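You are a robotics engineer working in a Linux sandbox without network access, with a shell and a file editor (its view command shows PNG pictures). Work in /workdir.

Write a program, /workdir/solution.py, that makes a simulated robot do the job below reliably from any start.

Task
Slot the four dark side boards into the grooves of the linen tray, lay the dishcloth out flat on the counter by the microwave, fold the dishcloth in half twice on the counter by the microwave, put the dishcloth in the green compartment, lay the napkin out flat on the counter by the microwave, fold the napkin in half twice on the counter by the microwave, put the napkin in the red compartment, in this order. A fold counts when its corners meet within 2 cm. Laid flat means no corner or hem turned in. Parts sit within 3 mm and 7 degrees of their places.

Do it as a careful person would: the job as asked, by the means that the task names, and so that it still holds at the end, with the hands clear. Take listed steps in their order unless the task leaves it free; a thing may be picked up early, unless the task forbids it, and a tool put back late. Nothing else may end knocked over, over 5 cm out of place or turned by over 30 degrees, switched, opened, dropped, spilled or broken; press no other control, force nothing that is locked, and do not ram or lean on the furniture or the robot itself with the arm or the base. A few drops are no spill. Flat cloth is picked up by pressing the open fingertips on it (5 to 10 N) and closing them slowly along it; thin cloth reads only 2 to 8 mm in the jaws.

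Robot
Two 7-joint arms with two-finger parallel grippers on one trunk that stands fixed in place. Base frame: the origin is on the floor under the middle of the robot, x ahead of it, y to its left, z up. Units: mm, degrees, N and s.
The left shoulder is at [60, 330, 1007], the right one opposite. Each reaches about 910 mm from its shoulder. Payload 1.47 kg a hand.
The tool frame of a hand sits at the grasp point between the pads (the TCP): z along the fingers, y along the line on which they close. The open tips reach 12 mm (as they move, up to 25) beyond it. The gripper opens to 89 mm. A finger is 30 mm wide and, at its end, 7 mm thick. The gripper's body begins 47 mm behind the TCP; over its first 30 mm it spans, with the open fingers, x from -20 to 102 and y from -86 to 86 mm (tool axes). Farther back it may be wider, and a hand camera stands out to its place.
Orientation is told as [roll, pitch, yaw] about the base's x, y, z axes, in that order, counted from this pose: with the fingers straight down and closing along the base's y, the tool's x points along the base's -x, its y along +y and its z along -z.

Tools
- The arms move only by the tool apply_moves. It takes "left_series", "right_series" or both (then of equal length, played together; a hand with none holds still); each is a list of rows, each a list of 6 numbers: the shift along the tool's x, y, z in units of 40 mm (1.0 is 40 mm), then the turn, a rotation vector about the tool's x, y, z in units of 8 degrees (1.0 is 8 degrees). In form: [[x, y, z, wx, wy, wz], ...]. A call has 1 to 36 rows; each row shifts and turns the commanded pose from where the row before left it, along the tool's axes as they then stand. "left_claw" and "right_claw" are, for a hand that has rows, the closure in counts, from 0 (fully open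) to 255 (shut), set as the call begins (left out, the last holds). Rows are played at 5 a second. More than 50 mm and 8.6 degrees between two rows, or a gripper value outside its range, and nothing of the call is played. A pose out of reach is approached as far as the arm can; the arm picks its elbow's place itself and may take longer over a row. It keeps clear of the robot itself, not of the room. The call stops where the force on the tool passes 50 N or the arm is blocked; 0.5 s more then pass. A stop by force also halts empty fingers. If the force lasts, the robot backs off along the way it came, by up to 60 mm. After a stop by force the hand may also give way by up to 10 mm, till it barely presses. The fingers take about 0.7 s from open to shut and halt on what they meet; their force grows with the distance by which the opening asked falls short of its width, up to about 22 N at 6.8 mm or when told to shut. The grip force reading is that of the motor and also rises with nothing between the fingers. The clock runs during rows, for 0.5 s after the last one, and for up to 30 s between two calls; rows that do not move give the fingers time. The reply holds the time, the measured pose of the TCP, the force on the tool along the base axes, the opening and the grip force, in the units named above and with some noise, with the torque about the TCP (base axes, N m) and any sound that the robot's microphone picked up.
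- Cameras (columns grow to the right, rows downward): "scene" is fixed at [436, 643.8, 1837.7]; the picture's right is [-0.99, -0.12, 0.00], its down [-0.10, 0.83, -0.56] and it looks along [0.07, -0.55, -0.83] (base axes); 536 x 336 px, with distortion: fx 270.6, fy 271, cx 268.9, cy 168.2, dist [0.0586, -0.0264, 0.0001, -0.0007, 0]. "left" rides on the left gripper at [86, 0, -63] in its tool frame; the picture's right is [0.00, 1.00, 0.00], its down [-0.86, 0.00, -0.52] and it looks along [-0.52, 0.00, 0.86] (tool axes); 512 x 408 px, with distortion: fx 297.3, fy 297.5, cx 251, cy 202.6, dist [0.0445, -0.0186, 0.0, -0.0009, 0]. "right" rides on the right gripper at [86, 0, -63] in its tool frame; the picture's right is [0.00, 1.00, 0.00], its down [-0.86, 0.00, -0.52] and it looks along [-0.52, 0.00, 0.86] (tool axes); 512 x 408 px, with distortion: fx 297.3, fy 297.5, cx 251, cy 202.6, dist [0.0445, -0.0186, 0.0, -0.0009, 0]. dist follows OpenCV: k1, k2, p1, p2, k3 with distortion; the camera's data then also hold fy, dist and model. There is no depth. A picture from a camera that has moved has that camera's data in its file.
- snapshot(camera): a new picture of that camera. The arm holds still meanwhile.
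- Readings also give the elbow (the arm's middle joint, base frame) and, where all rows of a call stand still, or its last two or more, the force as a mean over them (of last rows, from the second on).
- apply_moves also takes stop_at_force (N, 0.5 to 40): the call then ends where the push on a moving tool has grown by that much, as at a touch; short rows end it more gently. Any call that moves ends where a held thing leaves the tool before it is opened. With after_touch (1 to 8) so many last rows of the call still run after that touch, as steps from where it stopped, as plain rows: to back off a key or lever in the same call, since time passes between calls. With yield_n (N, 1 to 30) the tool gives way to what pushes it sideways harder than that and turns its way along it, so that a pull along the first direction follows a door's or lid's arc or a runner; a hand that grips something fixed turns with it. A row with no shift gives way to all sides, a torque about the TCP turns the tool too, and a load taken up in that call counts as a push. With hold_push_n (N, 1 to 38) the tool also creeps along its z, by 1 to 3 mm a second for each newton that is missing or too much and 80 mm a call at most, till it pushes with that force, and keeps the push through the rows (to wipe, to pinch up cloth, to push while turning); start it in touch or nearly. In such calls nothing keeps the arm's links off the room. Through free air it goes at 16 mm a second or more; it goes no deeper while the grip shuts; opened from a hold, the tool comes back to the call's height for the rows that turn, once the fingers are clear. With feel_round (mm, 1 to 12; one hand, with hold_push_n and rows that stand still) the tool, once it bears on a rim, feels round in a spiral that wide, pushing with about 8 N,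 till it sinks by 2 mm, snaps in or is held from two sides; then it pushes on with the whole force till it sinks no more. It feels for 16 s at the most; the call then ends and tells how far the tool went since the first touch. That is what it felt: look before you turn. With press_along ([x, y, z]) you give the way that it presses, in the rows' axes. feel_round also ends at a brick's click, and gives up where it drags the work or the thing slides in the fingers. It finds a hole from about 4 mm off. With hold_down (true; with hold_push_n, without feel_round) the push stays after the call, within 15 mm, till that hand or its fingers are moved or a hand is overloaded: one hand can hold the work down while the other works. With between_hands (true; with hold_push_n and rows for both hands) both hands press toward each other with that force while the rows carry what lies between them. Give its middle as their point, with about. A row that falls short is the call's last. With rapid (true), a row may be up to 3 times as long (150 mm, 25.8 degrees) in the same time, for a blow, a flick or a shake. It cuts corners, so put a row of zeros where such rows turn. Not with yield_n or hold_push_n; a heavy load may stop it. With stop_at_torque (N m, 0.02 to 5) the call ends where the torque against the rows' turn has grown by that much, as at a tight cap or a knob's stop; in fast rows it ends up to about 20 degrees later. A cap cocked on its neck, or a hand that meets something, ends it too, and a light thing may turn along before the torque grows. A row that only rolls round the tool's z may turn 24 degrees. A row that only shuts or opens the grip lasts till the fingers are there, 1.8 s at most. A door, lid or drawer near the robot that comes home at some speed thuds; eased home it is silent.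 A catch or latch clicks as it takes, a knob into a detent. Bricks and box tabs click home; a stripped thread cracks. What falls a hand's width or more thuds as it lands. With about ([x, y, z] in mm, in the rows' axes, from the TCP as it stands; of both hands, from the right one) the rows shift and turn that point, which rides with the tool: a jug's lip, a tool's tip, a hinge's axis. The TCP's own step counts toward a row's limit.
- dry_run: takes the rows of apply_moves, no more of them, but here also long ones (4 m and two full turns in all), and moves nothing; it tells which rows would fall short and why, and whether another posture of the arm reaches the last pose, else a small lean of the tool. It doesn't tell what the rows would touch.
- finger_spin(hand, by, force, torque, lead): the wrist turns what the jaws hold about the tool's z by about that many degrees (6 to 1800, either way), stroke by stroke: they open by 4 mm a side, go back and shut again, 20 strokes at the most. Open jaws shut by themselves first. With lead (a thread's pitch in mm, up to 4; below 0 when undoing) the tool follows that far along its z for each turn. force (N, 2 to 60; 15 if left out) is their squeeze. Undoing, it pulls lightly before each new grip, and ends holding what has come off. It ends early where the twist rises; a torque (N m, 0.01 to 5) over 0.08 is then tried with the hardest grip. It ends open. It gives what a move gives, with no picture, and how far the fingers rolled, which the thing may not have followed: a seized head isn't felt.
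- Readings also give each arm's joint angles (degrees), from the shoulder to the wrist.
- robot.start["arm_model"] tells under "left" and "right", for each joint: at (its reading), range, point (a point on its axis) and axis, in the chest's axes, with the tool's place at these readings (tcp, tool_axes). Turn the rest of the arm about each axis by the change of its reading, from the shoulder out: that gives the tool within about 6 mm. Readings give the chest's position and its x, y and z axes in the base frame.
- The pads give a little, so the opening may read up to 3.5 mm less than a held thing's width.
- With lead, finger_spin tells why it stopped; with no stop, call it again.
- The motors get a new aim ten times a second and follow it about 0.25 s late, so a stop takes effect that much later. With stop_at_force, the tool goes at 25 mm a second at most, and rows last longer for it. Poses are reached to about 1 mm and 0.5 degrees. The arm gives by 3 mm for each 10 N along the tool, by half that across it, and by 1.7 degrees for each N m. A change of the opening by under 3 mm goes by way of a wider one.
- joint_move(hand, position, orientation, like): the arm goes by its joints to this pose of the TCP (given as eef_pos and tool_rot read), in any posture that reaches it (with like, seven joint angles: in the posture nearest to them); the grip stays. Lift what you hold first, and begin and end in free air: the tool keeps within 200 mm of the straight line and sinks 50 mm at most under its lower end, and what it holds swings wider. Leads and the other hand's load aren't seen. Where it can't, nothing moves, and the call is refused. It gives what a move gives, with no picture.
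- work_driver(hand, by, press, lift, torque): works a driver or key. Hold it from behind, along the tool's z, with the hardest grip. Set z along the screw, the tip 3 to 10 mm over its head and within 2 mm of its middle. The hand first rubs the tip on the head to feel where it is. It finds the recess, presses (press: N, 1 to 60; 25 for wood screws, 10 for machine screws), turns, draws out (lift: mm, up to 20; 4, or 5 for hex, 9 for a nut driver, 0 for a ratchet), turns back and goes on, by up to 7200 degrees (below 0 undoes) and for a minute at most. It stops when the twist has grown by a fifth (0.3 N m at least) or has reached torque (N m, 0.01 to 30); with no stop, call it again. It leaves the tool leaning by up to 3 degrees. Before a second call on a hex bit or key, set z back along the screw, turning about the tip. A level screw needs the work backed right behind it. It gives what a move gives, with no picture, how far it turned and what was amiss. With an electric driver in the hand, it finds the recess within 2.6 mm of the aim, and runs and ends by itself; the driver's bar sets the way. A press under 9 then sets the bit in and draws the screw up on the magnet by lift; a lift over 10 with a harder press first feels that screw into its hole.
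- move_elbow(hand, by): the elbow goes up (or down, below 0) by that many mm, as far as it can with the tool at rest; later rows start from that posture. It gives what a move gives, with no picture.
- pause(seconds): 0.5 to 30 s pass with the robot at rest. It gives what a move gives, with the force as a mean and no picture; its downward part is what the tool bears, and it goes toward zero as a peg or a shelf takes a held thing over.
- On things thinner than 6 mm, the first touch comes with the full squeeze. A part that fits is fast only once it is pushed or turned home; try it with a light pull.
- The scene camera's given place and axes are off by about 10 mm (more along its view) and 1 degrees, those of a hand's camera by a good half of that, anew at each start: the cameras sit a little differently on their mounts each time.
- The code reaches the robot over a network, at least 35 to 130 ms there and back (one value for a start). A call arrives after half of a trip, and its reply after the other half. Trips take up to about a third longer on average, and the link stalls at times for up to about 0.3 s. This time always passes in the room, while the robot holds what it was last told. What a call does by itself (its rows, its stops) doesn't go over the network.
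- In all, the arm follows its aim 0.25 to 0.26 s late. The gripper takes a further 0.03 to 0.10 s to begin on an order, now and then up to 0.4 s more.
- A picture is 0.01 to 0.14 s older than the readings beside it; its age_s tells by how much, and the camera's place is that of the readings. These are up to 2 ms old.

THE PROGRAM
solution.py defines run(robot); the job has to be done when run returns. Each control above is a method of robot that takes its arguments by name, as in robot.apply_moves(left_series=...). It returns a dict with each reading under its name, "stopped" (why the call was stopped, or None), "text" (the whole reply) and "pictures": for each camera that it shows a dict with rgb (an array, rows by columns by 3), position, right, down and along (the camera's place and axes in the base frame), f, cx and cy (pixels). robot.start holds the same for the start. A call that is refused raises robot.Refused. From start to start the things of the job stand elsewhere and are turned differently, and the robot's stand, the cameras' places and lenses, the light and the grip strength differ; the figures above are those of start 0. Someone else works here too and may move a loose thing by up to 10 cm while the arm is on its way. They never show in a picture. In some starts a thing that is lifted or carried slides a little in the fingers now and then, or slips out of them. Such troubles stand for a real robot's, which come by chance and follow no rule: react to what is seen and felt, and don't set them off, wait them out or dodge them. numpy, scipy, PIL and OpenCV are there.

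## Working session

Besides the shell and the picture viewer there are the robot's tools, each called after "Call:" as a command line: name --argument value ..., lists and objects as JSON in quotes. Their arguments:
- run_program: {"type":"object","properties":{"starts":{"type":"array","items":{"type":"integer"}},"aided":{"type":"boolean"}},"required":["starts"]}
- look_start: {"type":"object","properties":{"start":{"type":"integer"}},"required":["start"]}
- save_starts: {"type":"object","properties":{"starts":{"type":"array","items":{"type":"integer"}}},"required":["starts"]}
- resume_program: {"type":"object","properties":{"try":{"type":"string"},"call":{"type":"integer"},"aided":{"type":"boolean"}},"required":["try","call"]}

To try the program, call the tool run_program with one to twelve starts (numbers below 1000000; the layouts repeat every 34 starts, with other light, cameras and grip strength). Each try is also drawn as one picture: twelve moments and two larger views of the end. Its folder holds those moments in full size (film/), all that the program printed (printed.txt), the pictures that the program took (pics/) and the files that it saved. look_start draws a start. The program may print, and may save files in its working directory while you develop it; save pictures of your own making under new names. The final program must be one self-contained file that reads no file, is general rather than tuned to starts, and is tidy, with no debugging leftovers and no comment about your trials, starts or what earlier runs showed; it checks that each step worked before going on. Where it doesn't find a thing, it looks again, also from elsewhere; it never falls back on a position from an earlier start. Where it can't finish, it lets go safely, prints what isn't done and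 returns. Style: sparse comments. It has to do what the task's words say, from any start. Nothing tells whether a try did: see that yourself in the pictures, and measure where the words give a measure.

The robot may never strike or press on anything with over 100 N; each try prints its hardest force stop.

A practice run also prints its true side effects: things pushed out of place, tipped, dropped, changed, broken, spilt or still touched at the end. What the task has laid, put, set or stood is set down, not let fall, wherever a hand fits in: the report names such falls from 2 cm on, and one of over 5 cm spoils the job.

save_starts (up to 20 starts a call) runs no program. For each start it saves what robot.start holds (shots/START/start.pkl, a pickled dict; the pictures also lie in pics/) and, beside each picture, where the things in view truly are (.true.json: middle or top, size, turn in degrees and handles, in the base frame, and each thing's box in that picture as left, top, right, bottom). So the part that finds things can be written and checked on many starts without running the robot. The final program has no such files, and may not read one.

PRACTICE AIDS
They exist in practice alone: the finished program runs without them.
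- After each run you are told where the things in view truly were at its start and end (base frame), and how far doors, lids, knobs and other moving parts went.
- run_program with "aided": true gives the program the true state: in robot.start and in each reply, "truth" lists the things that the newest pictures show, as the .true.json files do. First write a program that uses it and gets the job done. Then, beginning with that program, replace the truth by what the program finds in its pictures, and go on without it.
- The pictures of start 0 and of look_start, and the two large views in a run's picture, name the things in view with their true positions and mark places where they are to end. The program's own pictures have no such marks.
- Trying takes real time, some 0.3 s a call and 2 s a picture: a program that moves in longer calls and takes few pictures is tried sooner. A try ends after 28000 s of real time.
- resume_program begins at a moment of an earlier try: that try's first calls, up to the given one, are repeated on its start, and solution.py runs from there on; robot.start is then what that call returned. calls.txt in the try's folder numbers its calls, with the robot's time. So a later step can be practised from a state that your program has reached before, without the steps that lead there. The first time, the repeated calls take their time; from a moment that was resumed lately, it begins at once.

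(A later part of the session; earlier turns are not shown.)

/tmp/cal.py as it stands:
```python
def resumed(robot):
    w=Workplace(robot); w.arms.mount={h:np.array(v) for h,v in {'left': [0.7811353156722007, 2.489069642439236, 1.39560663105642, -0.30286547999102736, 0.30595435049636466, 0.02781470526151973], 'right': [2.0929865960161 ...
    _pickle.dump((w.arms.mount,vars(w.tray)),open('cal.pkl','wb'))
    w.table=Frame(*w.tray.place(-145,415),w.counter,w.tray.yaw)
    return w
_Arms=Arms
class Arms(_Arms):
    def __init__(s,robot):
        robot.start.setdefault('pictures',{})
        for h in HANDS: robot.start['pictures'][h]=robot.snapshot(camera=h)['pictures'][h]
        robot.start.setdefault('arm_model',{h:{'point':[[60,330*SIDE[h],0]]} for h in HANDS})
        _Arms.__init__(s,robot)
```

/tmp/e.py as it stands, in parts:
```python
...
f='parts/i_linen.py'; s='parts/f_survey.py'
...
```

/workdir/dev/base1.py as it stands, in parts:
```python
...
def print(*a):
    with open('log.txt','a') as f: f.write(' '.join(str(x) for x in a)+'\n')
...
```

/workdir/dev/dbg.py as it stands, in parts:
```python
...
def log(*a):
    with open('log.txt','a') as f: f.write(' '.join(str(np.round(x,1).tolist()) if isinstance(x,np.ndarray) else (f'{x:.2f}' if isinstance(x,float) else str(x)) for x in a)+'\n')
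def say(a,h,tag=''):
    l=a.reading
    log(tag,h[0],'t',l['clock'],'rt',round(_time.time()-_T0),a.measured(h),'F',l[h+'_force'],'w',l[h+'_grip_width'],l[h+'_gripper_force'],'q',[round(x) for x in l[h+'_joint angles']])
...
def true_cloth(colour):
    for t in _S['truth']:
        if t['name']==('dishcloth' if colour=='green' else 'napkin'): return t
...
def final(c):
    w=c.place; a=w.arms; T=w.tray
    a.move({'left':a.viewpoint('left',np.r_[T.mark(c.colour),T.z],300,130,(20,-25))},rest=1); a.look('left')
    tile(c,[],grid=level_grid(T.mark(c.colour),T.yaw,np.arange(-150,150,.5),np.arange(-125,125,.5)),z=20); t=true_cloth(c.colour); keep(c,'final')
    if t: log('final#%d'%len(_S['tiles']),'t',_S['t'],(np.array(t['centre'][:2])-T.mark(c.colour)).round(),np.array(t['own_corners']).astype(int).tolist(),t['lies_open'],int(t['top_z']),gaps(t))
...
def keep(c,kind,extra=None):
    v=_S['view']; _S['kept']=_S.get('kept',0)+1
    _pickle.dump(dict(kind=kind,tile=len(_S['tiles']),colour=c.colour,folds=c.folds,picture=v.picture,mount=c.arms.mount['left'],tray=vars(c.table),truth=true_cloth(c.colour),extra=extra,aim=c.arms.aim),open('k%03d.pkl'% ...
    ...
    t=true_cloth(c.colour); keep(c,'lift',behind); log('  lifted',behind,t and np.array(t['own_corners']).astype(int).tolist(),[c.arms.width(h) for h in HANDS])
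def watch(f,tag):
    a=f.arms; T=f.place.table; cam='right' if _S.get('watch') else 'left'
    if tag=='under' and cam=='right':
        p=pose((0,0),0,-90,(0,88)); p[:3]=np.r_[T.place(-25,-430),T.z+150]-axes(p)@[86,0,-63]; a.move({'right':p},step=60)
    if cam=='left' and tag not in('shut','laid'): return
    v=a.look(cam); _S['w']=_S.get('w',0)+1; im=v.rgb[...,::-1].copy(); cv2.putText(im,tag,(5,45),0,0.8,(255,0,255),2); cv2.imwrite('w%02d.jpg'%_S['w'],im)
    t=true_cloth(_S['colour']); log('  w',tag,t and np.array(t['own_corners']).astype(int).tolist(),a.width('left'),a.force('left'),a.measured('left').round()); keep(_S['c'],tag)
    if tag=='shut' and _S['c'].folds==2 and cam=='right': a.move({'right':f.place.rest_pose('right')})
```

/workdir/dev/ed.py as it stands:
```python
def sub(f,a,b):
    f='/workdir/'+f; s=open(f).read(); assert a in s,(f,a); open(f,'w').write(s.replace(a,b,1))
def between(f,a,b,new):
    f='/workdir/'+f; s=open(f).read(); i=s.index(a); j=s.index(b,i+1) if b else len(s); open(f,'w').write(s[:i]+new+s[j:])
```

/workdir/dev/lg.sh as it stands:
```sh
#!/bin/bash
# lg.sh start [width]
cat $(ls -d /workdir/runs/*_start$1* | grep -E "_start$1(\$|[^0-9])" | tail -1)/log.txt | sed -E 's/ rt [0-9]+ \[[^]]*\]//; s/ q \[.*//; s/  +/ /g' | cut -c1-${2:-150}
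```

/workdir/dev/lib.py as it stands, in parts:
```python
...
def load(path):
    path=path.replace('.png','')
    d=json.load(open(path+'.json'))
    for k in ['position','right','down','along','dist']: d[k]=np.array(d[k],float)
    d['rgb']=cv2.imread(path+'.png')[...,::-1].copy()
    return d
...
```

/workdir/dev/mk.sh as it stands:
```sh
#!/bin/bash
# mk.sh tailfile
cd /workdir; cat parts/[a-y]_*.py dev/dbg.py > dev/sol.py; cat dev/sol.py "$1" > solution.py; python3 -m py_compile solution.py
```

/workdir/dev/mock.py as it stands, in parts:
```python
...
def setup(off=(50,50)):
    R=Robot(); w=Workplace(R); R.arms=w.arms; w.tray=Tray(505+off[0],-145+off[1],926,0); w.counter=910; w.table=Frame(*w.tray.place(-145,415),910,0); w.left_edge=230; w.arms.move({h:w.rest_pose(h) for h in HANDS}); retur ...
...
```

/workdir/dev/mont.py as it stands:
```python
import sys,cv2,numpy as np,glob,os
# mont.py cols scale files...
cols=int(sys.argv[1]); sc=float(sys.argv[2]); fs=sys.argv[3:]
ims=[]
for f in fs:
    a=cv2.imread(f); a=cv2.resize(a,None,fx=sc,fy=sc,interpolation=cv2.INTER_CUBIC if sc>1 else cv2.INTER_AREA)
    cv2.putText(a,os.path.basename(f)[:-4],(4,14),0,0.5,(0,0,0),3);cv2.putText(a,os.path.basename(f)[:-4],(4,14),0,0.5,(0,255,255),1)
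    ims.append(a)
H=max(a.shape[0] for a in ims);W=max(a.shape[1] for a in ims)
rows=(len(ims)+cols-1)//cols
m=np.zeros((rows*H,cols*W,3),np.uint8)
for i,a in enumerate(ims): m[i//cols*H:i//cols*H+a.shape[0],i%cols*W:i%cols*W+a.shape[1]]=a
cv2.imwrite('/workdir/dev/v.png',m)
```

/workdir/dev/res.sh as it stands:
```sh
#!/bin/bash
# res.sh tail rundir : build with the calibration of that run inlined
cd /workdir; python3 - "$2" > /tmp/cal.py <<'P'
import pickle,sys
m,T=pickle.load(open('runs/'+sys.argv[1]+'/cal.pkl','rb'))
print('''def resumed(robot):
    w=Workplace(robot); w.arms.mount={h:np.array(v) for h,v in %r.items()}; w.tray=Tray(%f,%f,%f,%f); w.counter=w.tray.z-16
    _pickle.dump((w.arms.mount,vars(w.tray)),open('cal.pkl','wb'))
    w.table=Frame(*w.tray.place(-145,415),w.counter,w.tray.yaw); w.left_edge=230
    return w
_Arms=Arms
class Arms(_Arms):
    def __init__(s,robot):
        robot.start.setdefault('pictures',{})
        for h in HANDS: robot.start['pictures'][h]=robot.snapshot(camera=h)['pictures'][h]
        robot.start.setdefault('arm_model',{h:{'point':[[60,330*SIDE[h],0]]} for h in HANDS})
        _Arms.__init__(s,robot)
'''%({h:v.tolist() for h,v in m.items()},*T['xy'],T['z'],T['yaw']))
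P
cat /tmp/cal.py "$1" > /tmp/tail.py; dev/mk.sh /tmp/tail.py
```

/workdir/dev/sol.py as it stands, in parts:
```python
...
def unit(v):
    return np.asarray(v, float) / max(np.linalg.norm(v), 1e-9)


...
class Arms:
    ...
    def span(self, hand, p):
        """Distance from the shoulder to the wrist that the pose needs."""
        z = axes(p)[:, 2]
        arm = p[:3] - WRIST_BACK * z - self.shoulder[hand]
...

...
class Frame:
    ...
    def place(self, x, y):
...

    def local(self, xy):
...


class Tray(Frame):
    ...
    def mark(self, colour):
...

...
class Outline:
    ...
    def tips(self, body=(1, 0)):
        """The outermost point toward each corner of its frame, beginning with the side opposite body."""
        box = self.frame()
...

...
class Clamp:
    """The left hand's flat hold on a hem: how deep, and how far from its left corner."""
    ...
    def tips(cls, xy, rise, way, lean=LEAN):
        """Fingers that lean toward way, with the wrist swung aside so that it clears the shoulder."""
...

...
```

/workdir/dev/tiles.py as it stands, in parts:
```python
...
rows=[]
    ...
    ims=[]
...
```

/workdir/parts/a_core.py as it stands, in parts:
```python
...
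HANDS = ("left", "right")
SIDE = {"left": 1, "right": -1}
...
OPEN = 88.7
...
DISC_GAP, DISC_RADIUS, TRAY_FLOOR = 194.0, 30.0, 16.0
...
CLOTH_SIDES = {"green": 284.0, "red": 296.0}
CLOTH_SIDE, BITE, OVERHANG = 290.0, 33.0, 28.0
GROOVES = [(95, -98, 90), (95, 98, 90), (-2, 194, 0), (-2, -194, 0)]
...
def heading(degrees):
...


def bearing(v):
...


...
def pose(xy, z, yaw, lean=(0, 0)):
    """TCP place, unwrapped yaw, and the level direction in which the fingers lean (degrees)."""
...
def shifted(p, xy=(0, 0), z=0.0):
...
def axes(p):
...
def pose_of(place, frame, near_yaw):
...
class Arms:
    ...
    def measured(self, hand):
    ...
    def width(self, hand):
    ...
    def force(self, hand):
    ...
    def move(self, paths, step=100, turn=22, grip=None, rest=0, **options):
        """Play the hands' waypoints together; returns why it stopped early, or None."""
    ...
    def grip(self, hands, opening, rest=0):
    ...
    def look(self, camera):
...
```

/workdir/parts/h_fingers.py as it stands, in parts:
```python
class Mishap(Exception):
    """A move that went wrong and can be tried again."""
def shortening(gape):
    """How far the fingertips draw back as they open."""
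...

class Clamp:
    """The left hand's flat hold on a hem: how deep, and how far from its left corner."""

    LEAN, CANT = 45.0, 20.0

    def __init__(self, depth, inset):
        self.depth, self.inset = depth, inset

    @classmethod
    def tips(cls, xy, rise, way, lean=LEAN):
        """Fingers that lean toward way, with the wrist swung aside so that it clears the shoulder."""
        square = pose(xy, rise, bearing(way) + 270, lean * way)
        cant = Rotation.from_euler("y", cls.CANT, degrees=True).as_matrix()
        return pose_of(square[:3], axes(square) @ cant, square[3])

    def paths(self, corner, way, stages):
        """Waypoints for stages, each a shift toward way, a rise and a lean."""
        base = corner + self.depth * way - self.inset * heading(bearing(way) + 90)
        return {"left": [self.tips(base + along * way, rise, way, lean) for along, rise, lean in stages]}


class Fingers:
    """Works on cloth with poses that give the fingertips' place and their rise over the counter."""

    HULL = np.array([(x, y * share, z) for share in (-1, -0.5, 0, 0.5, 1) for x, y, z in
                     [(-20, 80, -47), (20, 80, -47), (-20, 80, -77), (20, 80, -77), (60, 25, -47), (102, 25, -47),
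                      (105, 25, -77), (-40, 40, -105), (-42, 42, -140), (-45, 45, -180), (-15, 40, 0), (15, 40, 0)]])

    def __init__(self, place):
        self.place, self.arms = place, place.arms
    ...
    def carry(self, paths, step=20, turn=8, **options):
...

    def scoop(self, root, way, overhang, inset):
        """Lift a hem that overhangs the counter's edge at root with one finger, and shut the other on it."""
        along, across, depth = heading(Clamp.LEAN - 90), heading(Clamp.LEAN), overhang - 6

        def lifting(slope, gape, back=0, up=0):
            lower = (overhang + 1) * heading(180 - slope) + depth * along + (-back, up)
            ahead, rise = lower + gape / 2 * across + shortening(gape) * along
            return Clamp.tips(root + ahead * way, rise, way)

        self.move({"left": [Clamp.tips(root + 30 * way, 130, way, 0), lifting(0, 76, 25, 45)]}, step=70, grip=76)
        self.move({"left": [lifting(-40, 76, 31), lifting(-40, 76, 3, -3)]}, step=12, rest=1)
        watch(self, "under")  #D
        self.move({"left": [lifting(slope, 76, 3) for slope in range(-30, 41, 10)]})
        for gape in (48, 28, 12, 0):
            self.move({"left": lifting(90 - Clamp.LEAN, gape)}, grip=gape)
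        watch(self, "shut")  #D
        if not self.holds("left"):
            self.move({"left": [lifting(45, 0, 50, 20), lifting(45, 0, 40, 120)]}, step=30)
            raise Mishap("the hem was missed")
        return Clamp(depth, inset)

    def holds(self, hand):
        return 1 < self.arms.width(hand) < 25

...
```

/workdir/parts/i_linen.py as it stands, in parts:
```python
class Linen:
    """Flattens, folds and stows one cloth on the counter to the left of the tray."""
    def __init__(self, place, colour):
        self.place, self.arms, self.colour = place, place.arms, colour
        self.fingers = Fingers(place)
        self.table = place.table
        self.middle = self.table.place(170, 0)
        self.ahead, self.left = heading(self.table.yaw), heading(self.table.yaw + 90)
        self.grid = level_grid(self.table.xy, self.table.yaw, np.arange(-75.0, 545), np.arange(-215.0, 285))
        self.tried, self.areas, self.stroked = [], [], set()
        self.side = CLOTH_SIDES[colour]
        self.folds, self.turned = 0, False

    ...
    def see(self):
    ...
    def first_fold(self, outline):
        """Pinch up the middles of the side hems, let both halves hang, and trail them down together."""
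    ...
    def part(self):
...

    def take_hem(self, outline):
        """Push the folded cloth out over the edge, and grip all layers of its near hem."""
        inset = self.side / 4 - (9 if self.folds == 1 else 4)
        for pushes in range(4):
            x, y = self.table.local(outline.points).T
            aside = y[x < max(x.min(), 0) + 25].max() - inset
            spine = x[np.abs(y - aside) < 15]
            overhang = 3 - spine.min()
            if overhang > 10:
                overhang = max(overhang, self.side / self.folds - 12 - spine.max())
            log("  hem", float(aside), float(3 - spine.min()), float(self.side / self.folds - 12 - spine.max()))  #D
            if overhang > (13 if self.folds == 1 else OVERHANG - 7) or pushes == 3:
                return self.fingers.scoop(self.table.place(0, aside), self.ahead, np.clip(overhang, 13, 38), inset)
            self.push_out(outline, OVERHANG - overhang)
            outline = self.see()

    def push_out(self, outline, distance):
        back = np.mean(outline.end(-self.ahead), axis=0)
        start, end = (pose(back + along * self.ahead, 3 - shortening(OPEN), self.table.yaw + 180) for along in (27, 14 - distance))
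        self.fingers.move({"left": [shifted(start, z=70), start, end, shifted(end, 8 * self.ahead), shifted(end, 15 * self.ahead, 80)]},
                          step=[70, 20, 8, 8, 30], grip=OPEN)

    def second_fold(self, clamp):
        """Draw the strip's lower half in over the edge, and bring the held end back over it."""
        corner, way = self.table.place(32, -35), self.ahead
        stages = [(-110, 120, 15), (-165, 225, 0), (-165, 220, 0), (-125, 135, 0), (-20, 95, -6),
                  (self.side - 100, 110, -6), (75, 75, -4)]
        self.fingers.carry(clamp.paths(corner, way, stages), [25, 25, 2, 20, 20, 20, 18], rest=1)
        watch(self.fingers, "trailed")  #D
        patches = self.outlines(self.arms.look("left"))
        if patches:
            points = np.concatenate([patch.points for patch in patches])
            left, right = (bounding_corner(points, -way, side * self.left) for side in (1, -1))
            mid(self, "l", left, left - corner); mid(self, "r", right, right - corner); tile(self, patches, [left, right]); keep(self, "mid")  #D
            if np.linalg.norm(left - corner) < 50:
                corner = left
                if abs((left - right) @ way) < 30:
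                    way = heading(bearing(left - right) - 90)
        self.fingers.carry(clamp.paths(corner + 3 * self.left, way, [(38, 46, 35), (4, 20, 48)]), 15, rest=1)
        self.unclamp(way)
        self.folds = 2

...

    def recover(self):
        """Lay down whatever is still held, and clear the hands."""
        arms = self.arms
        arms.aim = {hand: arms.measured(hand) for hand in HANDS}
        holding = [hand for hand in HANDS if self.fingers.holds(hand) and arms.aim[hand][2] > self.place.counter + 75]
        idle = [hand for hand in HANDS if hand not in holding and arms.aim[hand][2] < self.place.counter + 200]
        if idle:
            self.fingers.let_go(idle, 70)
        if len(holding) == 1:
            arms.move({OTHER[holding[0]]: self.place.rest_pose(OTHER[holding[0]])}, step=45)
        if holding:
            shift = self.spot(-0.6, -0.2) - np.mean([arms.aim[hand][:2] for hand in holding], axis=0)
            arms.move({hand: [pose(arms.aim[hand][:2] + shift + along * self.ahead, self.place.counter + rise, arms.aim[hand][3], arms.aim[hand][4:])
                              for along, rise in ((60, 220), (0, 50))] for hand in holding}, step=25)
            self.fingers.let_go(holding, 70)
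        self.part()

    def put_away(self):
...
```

```bash
cd /workdir; python3 - <<'P'
import pickle,numpy as np
s=pickle.load(open('shots/0/start.pkl','rb'))
m=s['arm_model']['left']
for k in ('at','range','point','axis'): print(k,np.round(m[k],2).tolist())
print(m['tcp'])
print(np.round(s['arm_model']['right']['range']).tolist())
P
cat dev/mock.py dev/ed.py; cat dev/t_e16.py | head -30; grep -h "q \[" runs/043_start48/log.txt | tail -3 | cut -c1-200
```

```text
at [45.6, -10.39, -10.24, 79.38, -1.98, 110.83, -145.2]
range [[-175.0, 175.0], [-116.0, 118.0], [-175.0, 175.0], [-3.0, 181.0], [-175.0, 175.0], [-95.0, 178.0], [-175.0, 175.0]]
point [[60.0, 330.0, 0.0], [60.0, 330.0, 0.0], [23.0, 367.8, 288.2], [65.3, 338.0, 297.5], [306.9, 173.1, 491.7], [306.9, 173.1, 491.7], [369.3, 129.7, 394.8]]
axis [[0.0, 0.0, -1.0], [0.71, 0.7, 0.0], [0.13, -0.13, -0.98], [0.58, 0.81, -0.03], [-0.77, 0.53, -0.36], [0.57, 0.82, 0.0], [-0.0, 0.0, 1.0]]
[369.4, 129.7, 245.0]
[[-175.0, 175.0], [-116.0, 118.0], [-175.0, 175.0], [-3.0, 181.0], [-175.0, 175.0], [-95.0, 178.0], [-175.0, 175.0]]
import sys,os,pickle,glob; sys.path.insert(0,'/workdir/dev'); os.makedirs('/tmp/mock',exist_ok=True); os.chdir('/tmp/mock'); os.system('rm -f /tmp/mock/*')
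import sol; from sol import *
from lib import load
class Robot:
    class Refused(Exception): pass
    def __init__(s):
        s.start=pickle.load(open('/workdir/shots/3/start.pkl','rb')); s.r=dict(s.start); s.t=0; s.arms=None
        s.P={h:np.array(s.start[h+'_eef_pos']) for h in HANDS}; s.R={h:Rotation.from_euler('xyz',s.start[h+'_tool_rot'],degrees=True).as_matrix()@FINGERS_DOWN for h in HANDS}; s.yaw={}
    def apply_moves(s,**k):
        r=dict(s.r); a=s.arms
        for h in HANDS:
            s.yaw.setdefault(h,a.aim[h][3]); worst=0
            for row in k.get(h+'_series',[]):
                row=np.array(row); m=3 if k.get('rapid') else 1
                assert np.linalg.norm(row[:3])*40<=50*m+.01 and np.linalg.norm(row[3:])*8<=8.6*m+.01,row
                s.P[h]=s.P[h]+s.R[h]@row[:3]*40; s.R[h]=s.R[h]@Rotation.from_rotvec(row[3:]*8,degrees=True).as_matrix()
                p=pose_of(s.P[h],s.R[h],s.yaw[h]); s.yaw[h]=p[3]; w=SIDE[h]*(p[3]-bearing(a.outward(h,p)))
                if (a.span(h,p)>ARM_SPAN+8 or abs(w-180)>175) and not worst: print('  reach',h,p.round(),round(a.span(h,p)),round(w)); worst=1
                r[h+'_joint angles']=[0]*6+[w-180]
            if h+'_claw' in k: r[h+'_grip_width']=max(3,OPEN*(1-k[h+'_claw']/255))
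            r[h+'_eef_pos']=s.P[h].tolist(); r[h+'_tool_rot']=Rotation.from_matrix(s.R[h]@FINGERS_DOWN).as_euler('xyz',degrees=True).tolist()
            r[h+'_force']=[0,0,max(0,936-s.P[h][2])*1.3]
        s.t+=0.5+0.2*max(len(k.get(h+'_series',[])) for h in HANDS); r['clock']=s.t; r['stopped']=None; s.r=r; return r
    def joint_move(s,**k): return s.r
    def snapshot(s,camera): return dict(pictures={camera:s.pic},truth=[])
def setup(off=(50,50)):
    R=Robot(); w=Workplace(R); R.arms=w.arms; w.tray=Tray(505+off[0],-145+off[1],926,0); w.counter=910; w.table=Frame(*w.tray.place(-145,415),910,0); w.left_edge=230; w.arms.move({h:w.rest_pose(h) for h in HANDS}); return R,w
def rect(c,yaw,a,b):
    k=[c+x*a/2*heading(yaw)+y*b/2*heading(yaw+90) for x,y in((-1,-1),(1,-1),(1,1),(-1,1))]
    return Outline(np.concatenate([np.linspace(k[i-1],k[i],int(np.linalg.norm(k[i]-k[i-1])),endpoint=False) for i in range(4)]),True)
if __name__=='__main__':
  for off in ((0,0),(50,50),(0,100),(-50,-50),(-50,50)):
    R,w=setup(off); c=Linen(w,'green'); T=w.tray; print(off)
    R.pic=load(sorted(glob.glob('/workdir/runs/033_start3/pics/*left.png'))[-1]); c.see()
    o=rect(c.middle,0,284,284)
    for worth,act,det in c.options(o):
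        if worth>0.3:
            ok=act(*det); print(' ',act.__name__,[(d.xy-T.xy).round().tolist() for d in det[:2]],det[2],ok,w.arms.aim['right'].round() if ok else ''); c.see()
    c.drag(o.corners[0],1,1)
    F=w.table; seq=iter([o,o,o,rect(F.place(160,-78),0,286,144),rect(F.place(118,-78),0,286,144),rect(F.place(112,-78),3,144,144),rect(F.place(47,-78),3,144,144),o])
    c.see=lambda: next(seq); c.outlines=lambda h:[]; sol.judge=lambda c,o:True; c.put_away(); c.recover()
  os.system('grep -E "MISHAP|SHORT" log.txt | cut -c1-100 | head')
def sub(f,a,b):
    f='/workdir/'+f; s=open(f).read(); assert a in s,(f,a); open(f,'w').write(s.replace(a,b,1))
def between(f,a,b,new):
    f='/workdir/'+f; s=open(f).read(); i=s.index(a); j=s.index(b,i+1) if b else len(s); open(f,'w').write(s[:i]+new+s[j:])
_ff=Linen.first_fold
def ff(c,o):
    a=c.arms; F=c.fingers
    far=o.end(-c.ahead)[::-1]; outs=[unit(c.ahead+s*1.0*c.left) for s in (1,-1)]
    def close(tag):
        for i,k in enumerate(far):
            a.move({'left':a.viewpoint('left',np.r_[k-20*outs[i],910],160,180,(20,0),0,-0.2)},grip=OPEN,rest=1); v=a.look('left')
            cv2.imwrite(f'c{c.colour[0]}{tag}{i}.jpg',v.rgb[30:270,130:380,::-1])
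        t=true_cloth(c.colour); log('  close',tag,np.array(t['own_corners']).astype(int).tolist(),t['lies_open'],t['top_z'])
    close('a')
    if _S['var']:
        for k,out in zip(far,outs):
            yaw=nearest(bearing(out)+45,180,90); p=[pose(k+d*out,z,yaw) for d,z in ((-70,50),(-70,3),(35,3),(35,50))]
            F.move({'left':p[:2]},step=[70,20],grip=22); say(a,'left','down'); F.move({'left':p[2:]},step=[10,30])
        close('b'); o=c.see()
    _ff(c,o)
Linen.first_fold=ff
def trial(robot):
    w=Workplace(robot); a=w.arms; w.survey(); w.find_table()
    _pickle.dump((a.mount,vars(w.tray)),open('cal.pkl','wb'))
    _S['var']=int(robot.start['pictures']['scene']['position'][0])%2
    for colour in ('green','red'):
        _S['var']^=1; log('VAR',_S['var'])
        c=Linen(w,colour); c.put_away(); final(c)
shut l t 266.20 rt 1242 [475.1, 119.6, 940.6, 157.7, 0.7, 0.3] F [0.9, 1.5, 8.7] w 4.70 28.30 q [22, 0, 5, 121, -1, 58, 5]
shut l t 287.90 rt 1377 [599.1, 267.4, 938.3, 169.2, 1.2, 6.1] F [0.1, -0.7, 4.1] w 8.50 27.80 q [15, 15, -7, 103, -5, 62, 0]
shut l t 304.40 rt 1444 [486.6, 152.9, 939.5, 188.7, 0.9, -3.0] F [0.5, -0.4, 4.4] w 3.10 20.90 q [21, -1, 0, 123, 3, 56, 29]
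```

```bash
cd /workdir; dev/mk.sh dev/t_cloth.py; python3 - <<'P'
import pickle,numpy as np,sys
sys.path.insert(0,'dev')
from mock import *
s=pickle.load(open('/workdir/shots/0/start.pkl','rb'))
m=s['arm_model']['left']; P=np.array(m['point']); A=np.array(m['axis'])
for q in (150,160,165,170,175,181):
    w=P[3]+Rotation.from_rotvec(unit(A[3])*(q-m['at'][3]),degrees=True).apply(P[4]-P[3]); print(q,np.linalg.norm(w-P[0]).round())
R,w=setup((0,0)); a=w.arms
for off in ((0,0),(50,50),(0,100),(-50,-50),(-50,50)):
    print(off)
    for L in (25,30,35,45):
        o=[]
        for c,y in ((0,213),(10,213),(20,213),(0,160),(20,160)):
            Clamp.CANT=c; p=Clamp.tips(np.array([342.+off[0],y+off[1]]),935,np.array([1.,0]),L); o.append(round(a.span('left',p)))
        print('  ',L,o)
P
grep -h SHORT runs/042_start*/log.txt | cut -c1-220 | head -8
```

```text
150 293.0
160 242.0
165 217.0
170 191.0
175 165.0
181 134.0
(0, 0)
   25 [188, 211, 237, 215, 274]
   30 [169, 193, 221, 198, 260]
   35 [149, 175, 205, 181, 246]
   45 [113, 143, 177, 150, 222]
(50, 50)
   25 [207, 220, 238, 224, 268]
   30 [185, 200, 219, 203, 251]
   35 [164, 180, 201, 184, 234]
   45 [126, 143, 168, 149, 204]
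(0, 100)
   25 [162, 169, 181, 172, 208]
   30 [140, 147, 161, 150, 190]
   35 [117, 126, 142, 129, 173]
   45 [74, 84, 105, 88, 141]
(-50, -50)
   25 [189, 220, 252, 224, 295]
   30 [173, 206, 240, 210, 284]
   35 [157, 192, 228, 197, 274]
   45 [130, 168, 207, 174, 256]
(-50, 50)
   25 [143, 160, 182, 163, 217]
   30 [123, 142, 166, 145, 203]
   35 [103, 124, 150, 128, 190]
   45 [64, 90, 122, 94, 166]
SHORT [374.0, 400.0, 1047.0, -267.0, 6.0, 32.0] r t 429.10 rt 1828 [388.3, 398.8, 1043.8, -267.6, 6.4, 32.9] F [-0.6, -0.1, 0.3] w 70.70 0.10 q [63, 49, 2, 46, 8, 53, 148]
SHORT [375.0, 153.0, 1045.0, -270.0, 2.0, -1.0] r t 451.80 rt 1911 [393.6, 148.9, 1043.5, -271.8, 3.6, -0.4] F [0.9, 0.1, 0.5] w 69.70 0.00 q [52, 20, 6, 79, -5, 80, 150]
SHORT [460.0, -360.0, 1177.0, -180.0, 0.0, 0.0] r t 218.80 rt 860 [471.4, -357.2, 1178.6, -179.7, 0.2, -0.1] F [-0.1, 0.1, -0.7] w 88.40 0.10 q [-9, -9, 5, 92, 1, 97, -5]
SHORT [536.0, 268.0, 1290.0, 180.0, 22.0, 0.0] l t 136.60 rt 560 [531.6, 256.7, 1287.3, 179.9, 22.1, 0.1] F [0.2, -0.3, 0.2] w 88.30 0.10 q [26, -7, -13, 78, -6, 87, 12]
SHORT [460.0, -360.0, 1177.0, -180.0, 0.0, 0.0] r t 182.20 rt 781 [455.0, -362.7, 1166.2, -179.9, 0.2, 0.0] F [-0.2, -0.3, -0.7] w 88.90 0.00 q [-4, -13, 0, 98, 0, 95, -5]
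```

```bash
cd /workdir; mkdir -p dev/keep043; cp parts/* dev/keep043/; python3 - <<'P'
import sys; sys.path.insert(0,'dev')
from ed import *
between('parts/h_fingers.py','class Clamp:','class Fingers:','''class Clamp:
    """Both hands' flat hold on a hem: for each, how deep it is and how far from the hem's left corner."""

    LEAN, CANTS = 27.0, {"left": 6.0, "right": 20.0}

    def __init__(self, depths, insets):
        self.depths, self.insets = depths, insets

    @classmethod
    def tips(cls, hand, xy, rise, way, lean=LEAN):
        """Fingers that lean toward way, with the wrist swung right to clear the shoulder or the other hand."""
        square = pose(xy, rise, bearing(way) + 270 * SIDE[hand], lean * way)
        cant = Rotation.from_euler("y", SIDE[hand] * cls.CANTS[hand], degrees=True).as_matrix()
        return pose_of(square[:3], axes(square) @ cant, square[3])

    def paths(self, corner, way, stages):
        """Waypoints for stages, each a shift toward way, a rise and a lean."""
        left = heading(bearing(way) + 90)
        return {hand: [self.tips(hand, corner + (self.depths[hand] + along) * way - self.insets[hand] * left, rise, way, lean)
                       for along, rise, lean in stages] for hand in HANDS}


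''')
between('parts/h_fingers.py','    def scoop(','    def holds(','''    def scoop(self, corner, way, overhangs, insets):
        """Lift a hem that overhangs the counter's edge with the lower fingers, and shut the upper ones on it."""
        along, across = heading(Clamp.LEAN - 90), heading(Clamp.LEAN)
        roots = {hand: corner - insets[hand] * heading(bearing(way) + 90) for hand in HANDS}

        def lifting(hand, slope, gape, back=0, up=0):
            lower = overhangs[hand] * heading(180 - slope) + (overhangs[hand] - 4) * along + (-back, up)
            ahead, rise = lower + gape / 2 * across + shortening(gape) * along
            return Clamp.tips(hand, roots[hand] + ahead * way, rise, way)

        def go(*stages, **options):
            self.move({hand: [lifting(hand, *stage) for stage in stages] for hand in HANDS}, **options)

        self.move({hand: shifted(lifting(hand, 0, 76, 0, 170), (0, 50 * SIDE[hand])) for hand in HANDS}, step=70, grip=76)
        go((0, 76, 10, 45), (-30, 76, 18, 5), (-30, 76, 3, 3), step=[45, 15, 12], rest=1)
        watch(self, "under")  #D
        go(*[(slope, 76, 2) for slope in range(-20, 61, 10)])
        for gape in (48, 28, 12, 0):
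            go((90 - Clamp.LEAN, gape), grip=gape)
        watch(self, "shut")  #D
        if not all(map(self.holds, HANDS)):
            go((60, 40, 0, 5), (60, 40, 25, 30), (60, 40, 10, 120), step=30, grip=40)
            raise Mishap("the hem was missed")
        return Clamp({hand: overhangs[hand] - 4 for hand in HANDS}, insets)

''')
between('parts/i_linen.py','    def take_hem(','    def push_out(','''    def take_hem(self, outline):
        """Push the folded cloth out over the edge, and grip all layers at both ends of its near hem."""
        for pushes in range(4):
            x, y = self.table.local(outline.points).T
            hem = y[x < max(x.min(), 0) + 25]
            insets = {"left": 21, "right": max(np.ptp(hem) - 21, 119)}
            overhangs = {hand: 3 - x[np.abs(hem.max() - inset - y) < 15].min() for hand, inset in insets.items()}
            log("  hem", float(hem.max()), insets, overhangs)  #D
            if min(overhangs.values()) > (13 if self.folds == 1 else OVERHANG - 7) or pushes == 3:
                overhangs = {hand: np.clip(length, 13, 38) for hand, length in overhangs.items()}
                return self.fingers.scoop(self.table.place(0, hem.max()), self.ahead, overhangs, insets)
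            self.push_out(outline, OVERHANG - np.mean(list(overhangs.values())))
            outline = self.see()

''')
between('parts/i_linen.py','        self.fingers.carry(clamp.paths(corner + 3 * self.left','    def recover(','''        self.fingers.carry(clamp.paths(corner + 2 * self.left, way, [(32, 46, 27), (-3, 18, 36)]), 15, rest=1)
        self.unclamp(way)
        self.folds = 2

    def unclamp(self, way):
        arms = self.arms
        watch(self.fingers, "laid")  #D
        arms.grip(HANDS, 26)
        arms.move({hand: [shifted(arms.aim[hand], -back * way, up) for back, up in ((20, 10), (25, 35), (0, 120))]
                   for hand in HANDS}, step=[8, 12, 40])
        self.part()

    def stow(self, clamp):
        """Carry the folded cloth by all four hems, and trail it down into its compartment."""
        arms, tray = self.arms, self.place.tray
        way = heading(tray.yaw)
        corner = tray.mark(self.colour) - 62 * way + (self.side / 4 - 2) * heading(tray.yaw + 90)
        self.fingers.carry(clamp.paths(arms.aim["left"][:2] + clamp.insets["left"] * self.left, self.ahead, [(40, 190, 0)]))
        stages = np.array([(40, 215, 0), (105, 160, 0), (105, 152, 0), (105, 110, 8), (80, 96, 16), (35, 60, 24), (3, 25, 28)])
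        self.fingers.carry(clamp.paths(corner, way, stages + (0, TRAY_FLOOR, 0)), [25, 20, 2] + [15] * 4)
        self.unclamp(way)

''')
sub('parts/i_linen.py','np.arange(-215.0, 285))','np.arange(-255.0, 285))')
sub('parts/a_core.py','290.0, 33.0, 28.0','290.0, 33.0, 24.0')
between('dev/dbg.py','def watch(f,tag):',None,'''def watch(f,tag):
    a=f.arms
    if tag not in('shut','laid') and not _S.get('watch'): return
    v=a.look('left'); _S['w']=_S.get('w',0)+1; im=v.rgb[...,::-1].copy(); cv2.putText(im,tag,(5,45),0,0.8,(255,0,255),2); cv2.imwrite('w%02d.jpg'%_S['w'],im)
    t=true_cloth(_S['colour']); log('  w',tag,t and np.array(t['own_corners']).astype(int).tolist(),[a.width(h) for h in HANDS],[a.force(h).round().astype(int).tolist() for h in HANDS],[round(float(np.linalg.norm(a.measured(h)-a.aim[h]))) for h in HANDS]); keep(_S['c'],tag)
''')
P
cat > dev/t_e17.py <<'P'
def trial(robot):
    w=resumed(robot); a=w.arms; c=Linen(w,'green'); F=c.fingers; _S['watch']=1
    o=c.see(); at={}
    lg=F.let_go
    def let_go(hands,opening=OPEN): at.update({h:a.aim[h].copy() for h in hands}); lg(hands,opening)
    F.let_go=let_go
    c.first_fold(o); o=c.see(); way=-c.left
    log('at',at['left'],at['right'], c.table.local(o.points)[:,1].min()+c.table.xy[1])
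    y=c.table.local(o.points)[:,1].min()
    paths={h:[pose(c.table.place(x,y)+al*way,z,at[h][3]) for al,z in ((-16,70),(-16,14),(-6,11),(2,6),(5,0),(5,0),(5,70))] for h,x in (('left',245),('right',17))}
    F.move({h:shifted(p[0],(40*SIDE[h],0),60) for h,p in paths.items()},grip=0)
    F.move({h:p[:6] for h,p in paths.items()},step=[40,20,5,5,3,3],rest=2)
    for h in HANDS: say(a,h,'press')
    F.move({h:p[6:] for h,p in paths.items()},step=30); c.part()
    c.put_away(); final(c)
P
dev/mk.sh dev/t_cloth.py; python3 dev/mock.py | grep -v spread; dev/res.sh dev/t_e17.py 037_start33; sed -n 57,62p runs/037_start33/calls.txt | cut -c1-100
```

```text
(0, 0)
(50, 50)
(0, 100)
(-50, -50)
(-50, 50)
57 72.3 s apply_moves
58 75.3 s apply_moves
59 75.4 s snapshot
60 78.3 s apply_moves
61 79.7 s apply_moves
62 80.4 s apply_moves
```

```bash
cd /workdir; python3 - <<'P'
import sys; sys.path.insert(0,'dev')
from ed import *
sub('parts/i_linen.py','''            overhangs = {hand: 3 - x[np.abs(hem.max() - inset - y) < 15].min() for hand, inset in insets.items()}
            log("  hem", float(hem.max()), insets, overhangs)  #D
''','''            overhangs = {}
            for hand, inset in insets.items():
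                spine = x[np.abs(hem.max() - inset - y) < 15]
                unseen = self.side / self.folds - 5 * self.folds - spine.max() if spine.min() < -5 else -99
                overhangs[hand] = max(1 - spine.min(), min(unseen, 12 - spine.min()))
                log("  hem", hand, float(hem.max()), float(inset), float(1 - spine.min()), float(unseen))  #D
''')
P
dev/res.sh dev/t_e17.py 037_start33
```

```text
(no output)
```

Call:
resume_program --try "037_start33" --call 59 --aided true

```text
start 33: the program ran to its end; ended at 207 s after 71 calls; force stops 0; side effects: none; picture: runs/044_start33/film.png
truly, at the start (base frame, mm): side board middle [516.0, -280.0, 942.0], turned 2.0 degrees; side board middle [517.0, -314.0, 942.0], turned 2.0 degrees; side board middle [518.0, -348.0, 942.0], turned 2.0 degrees; side board middle [520.0, -382.0, 942.0], turned 2.0 degrees; dishcloth middle [631.0, 250.0, 929.0], its own corners [[591.0, 343.0, 929.0], [698.0, 279.0, 911.0], [693.0, 246.0, 920.0], [516.0, 271.0, 911.0]], 26% lying open; counter by the microwave top [630.0, 350.0, 910.0], turned -90.0 degrees; green compartment top [502.0, -142.0, 926.0], turned -90.0 degrees; napkin middle [775.0, 493.0, 933.0], its own corners [[786.0, 469.0, 911.0], [751.0, 388.0, 913.0], [796.0, 424.0, 911.0], [776.0, 577.0, 911.0]], 20% lying open; red compartment top [502.0, 52.0, 926.0], turned -90.0 degrees; linen tray middle [505.0, -45.0, 933.0], turned -90.0 degrees
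truly, at the end (base frame, mm): side board middle [516.0, -280.0, 942.0], turned 2.0 degrees; side board middle [517.0, -314.0, 942.0], turned 2.0 degrees; side board middle [518.0, -348.0, 942.0], turned 2.0 degrees; side board middle [520.0, -382.0, 942.0], turned 2.0 degrees; dishcloth middle [514.0, -143.0, 931.0], its own corners [[444.0, -80.0, 932.0], [447.0, -78.0, 932.0], [447.0, -71.0, 933.0], [451.0, -75.0, 930.0]], 26% lying open; counter by the microwave top [630.0, 350.0, 910.0], turned -90.0 degrees; green compartment top [502.0, -142.0, 926.0], turned -90.0 degrees; napkin middle [775.0, 493.0, 933.0], its own corners [[786.0, 469.0, 911.0], [751.0, 388.0, 913.0], [796.0, 424.0, 911.0], [776.0, 577.0, 911.0]], 20% lying open; red compartment top [502.0, 52.0, 926.0], turned -90.0 degrees; linen tray middle [505.0, -45.0, 933.0], turned -90.0 degrees; slotted rack middle [518.0, -331.0, 918.0], turned -88.0 degrees; cheddar strip middle [457.0, -472.0, 920.0], turned -2.0 degrees; cheddar strip middle [553.0, -472.0, 920.0], turned 2.0 degrees; ham strip middle [457.0, -544.0, 921.0], turned -2.0 degrees; ham strip middle [553.0, -544.0, 921.0], turned 2.0 degrees; bread slice middle [710.0, -13.0, 928.0]
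truly, parts that move: microwave timer dial turns from 0 (shut) to 300 (open) degrees: 0 at the start, 0 to 0 on the way, 0 at the end; microwave power dial turns from 0 (shut) to 180 (open) degrees: 180 at the start, 180 to 180 on the way, 180 at the end; microwave door turns from 0 (shut) to 100 (open) degrees: 0 at the start, 0 to 0 on the way, 0 at the end; left cabinet drawer slides from 0 (shut) to 475 (open) mm: 0 at the start, 0 to 0 on the way, 0 at the end
```

```bash
cd /workdir; dev/lg.sh 33 190; python3 dev/mont.py 5 0.55 runs/044_start33/w0{1,2,3,4,5,6}.jpg runs/044_start33/tile0{2,3,5,7}.jpg
```

```text
see#1 t 76.50 75355 [[661, 506, 929], [669, 239, 911], [394, 223, 911], [393, 507, 911]] 0.97 929 
 ends [[528.7, 506.1], [534.2, 230.4]]
shut l t 94.70 F [-1.0, 1.3, 9.6] w 8.60 2.60
shut r t 94.70 F [1.3, 1.2, 7.1] w 3.10 9.70
see#2 t 115.80 39717 [[624, 319, 911], [341, 319, 906], [338, 327, 906], [621, 330, 913]] 0.51 924 GAP2 8 11
at [601.4, 205.4, 950.1, 180.0, 0.0, 0.0] [361.6, 205.5, 950.1, -180.0, 0.0, 0.0] 183.49
press l t 121.60 F [-0.6, 0.9, 3.2] w 0.10 21.40
press r t 121.60 F [0.6, 0.8, 3.4] w 0.00 18.90
see#3 t 128.60 39566 [[624, 318, 911], [341, 319, 905], [339, 325, 906], [621, 322, 913]] 0.50 920 GAP2 5 6
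 folded? [145.0, 284.0] 0.96
 hem left -47.00 21.00 21.00 17.00
 hem right -47.00 122.00 21.00 17.00
 w under [[624, 318, 911], [341, 319, 906], [339, 325, 906], [621, 322, 914]] [75.6, 76.0] [[0, -1, -1], [0, -1, 0]] [2, 2]
 w shut [[619, 314, 911], [351, 317, 933], [350, 325, 938], [615, 317, 913]] [2.8, 3.3] [[1, 0, 5], [0, 0, 2]] [5, 1]
 w trailed [[389, 325, 924], [487, 330, 1004], [488, 339, 1008], [396, 331, 919]] [2.8, 3.3] [[-1, -1, -1], [0, 0, 0]] [3, 2]
 mid l [387.0, 331.0] [-5.0, -4.0] [[389, 325, 924], [396, 331, 919]]
 mid r [392.0, 187.0] [-0.0, -149.0] []
 w laid [[388, 325, 924], [393, 326, 943], [390, 334, 948], [395, 331, 919]] [2.8, 3.3] [[0, 0, 0], [0, 0, 0]] [3, 2]
untwisted [101, -52, -53, 91, -46, 118, 37] r t 165.50 F [0.1, 0.5, 0.0] w 88.60 0.00
see#5 t 165.50 19130 [[386, 326, 912], [380, 328, 914], [378, 336, 915], [392, 332, 912]] 0.27 932 GAP4 14
 folded? [136.0, 147.0] 0.95
 hem left -36.00 21.00 -18.00 -99.00
 hem right -36.00 121.57 -15.60 -99.00
see#6 t 172.10 18837 [[341, 326, 910], [335, 328, 911], [333, 336, 912], [347, 332, 911]] 0.27 932 GAP4 14
 hem left -36.00 21.00 27.00 26.00
 hem right -36.00 124.00 30.00 27.00
 w under [[340, 321, 912], [334, 323, 913], [332, 330, 914], [346, 328, 912]] [76.4, 76.3] [[0, 0, 0], [0, 1, 3]] [3, 2]
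 w shut [[357, 323, 928], [354, 325, 935], [354, 334, 938], [357, 330, 920]] [4.2, 3.3] [[0, 0, 8], [2, 1, 7]] [8, 5]
 w laid [[469, -82, 961], [466, -80, 968], [465, -71, 971], [471, -76, 952]] [3.7, 3.3] [[0, 0, -1], [-1, 0, -1]] [5, 1]
final#7 t 207.10 [9.0, -1.0] [[444, -80, 932], [447, -78, 932], [447, -71, 933], [451, -75, 930]] 0.26 948 GAP4 9
```

View /workdir/dev/v.png

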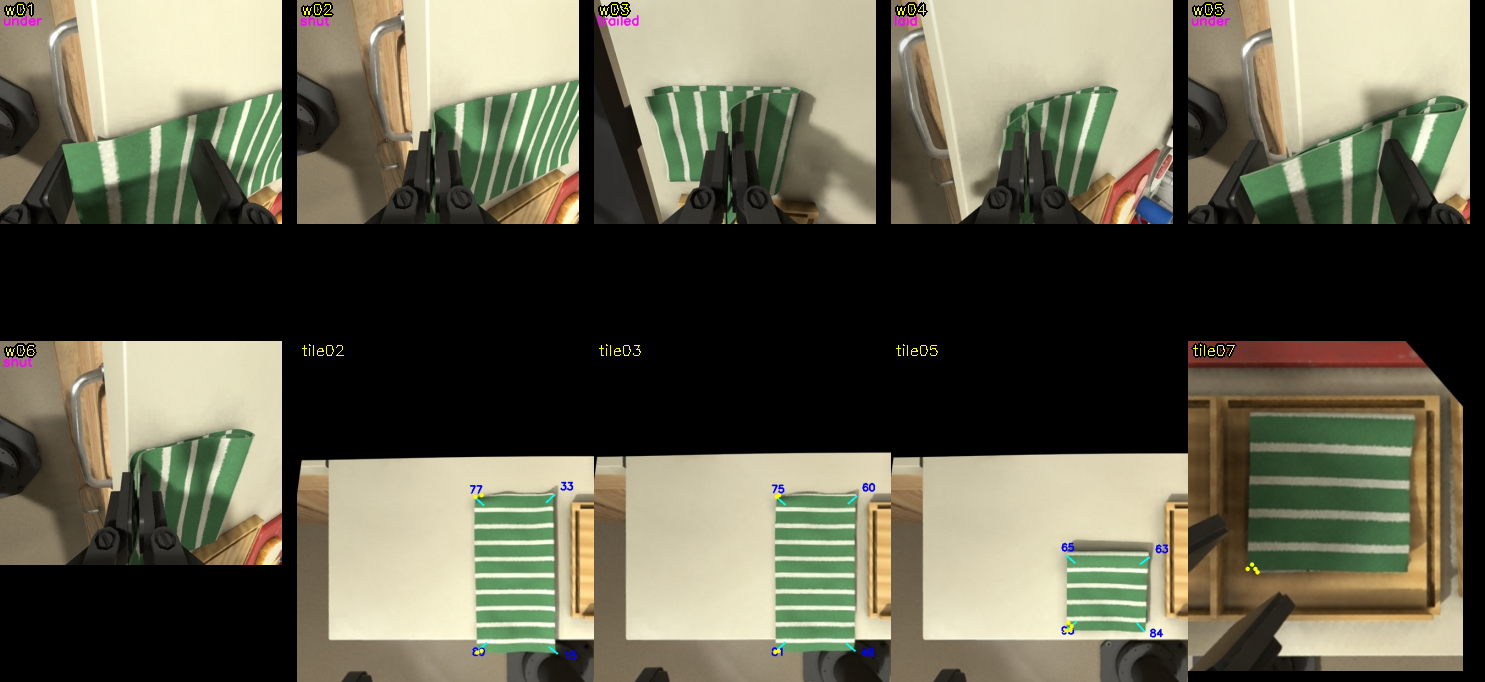

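```bash
cd /workdir; python3 dev/tiles.py 043 34 0.42 7 12:25; dev/lg.sh 34 120 | sed -n '/see#12 /,$p' | grep -E "^see|  ?do" | sed -E 's/ t [0-9.]+//' | head -22
```

```text
see#12 15295 [[787, 371, 911], [726, 306, 911], [806, 324, 911], [776, 477, 911]] 0.20 986 
 do drag 0.49 [[728.0, 308.0], -1.0, -1.0]
see#13 21935 [[543, 213, 911], [411, 135, 918], [612, 162, 911], [551, 336, 911]] 0.28 964 
 do drag 0.43 [[553.0, 335.0], -1.0, 1.0]
see#14 25760 [[511, 282, 911], [463, 145, 912], [571, 333, 911], [402, 402, 911]] 0.32 958 
 do spread 0.29 [[393.0, 397.0], [452.0, 145.0], 1.0]
see#15 29885 [[544, 283, 911], [665, 150, 928], [488, 296, 911], [385, 131, 911]] 0.38 949 
 do spread 9.00 [[668.0, 133.0], [378.0, 122.0], -1]
see#16 35497 [[441, 270, 911], [655, 426, 925], [455, 293, 912], [668, 151, 911]] 0.44 949 
 do drag 0.54 [[447.0, 270.0], -1.0, -1.0]
see#17 34640 [[395, 129, 911], [479, 374, 929], [394, 149, 913], [648, 149, 911]] 0.44 948 
 do drag 0.04 [[504.0, 359.0], 1.0, 1.0]
see#18 37077 [[441, 282, 911], [666, 408, 911], [486, 328, 912], [646, 121, 914]] 0.46 942 
 do drag 0.16 [[445.0, 282.0], -1.0, -1.0]
see#19 36246 [[397, 132, 911], [480, 372, 914], [402, 190, 912], [654, 130, 914]] 0.46 941 
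 do drag 0.09 [[524.0, 362.0], 1.0, 1.0]
see#20 36830 [[437, 270, 911], [636, 421, 919], [490, 338, 912], [644, 122, 914]] 0.46 940 
 do drag 0.04 [[440.0, 271.0], -1.0, -1.0]
see#21 35782 [[383, 124, 912], [459, 359, 919], [386, 201, 912], [620, 102, 911]] 0.45 940 
 do spread 0.04 [[624.0, 90.0], [389.0, 120.0], -1.0]
see#22 39840 [[679, 136, 911], [416, 179, 922], [571, 162, 913], [650, 392, 913]] 0.49 943 
 do drag 0.20 [[644.0, 396.0], -1.0, 1.0]
```

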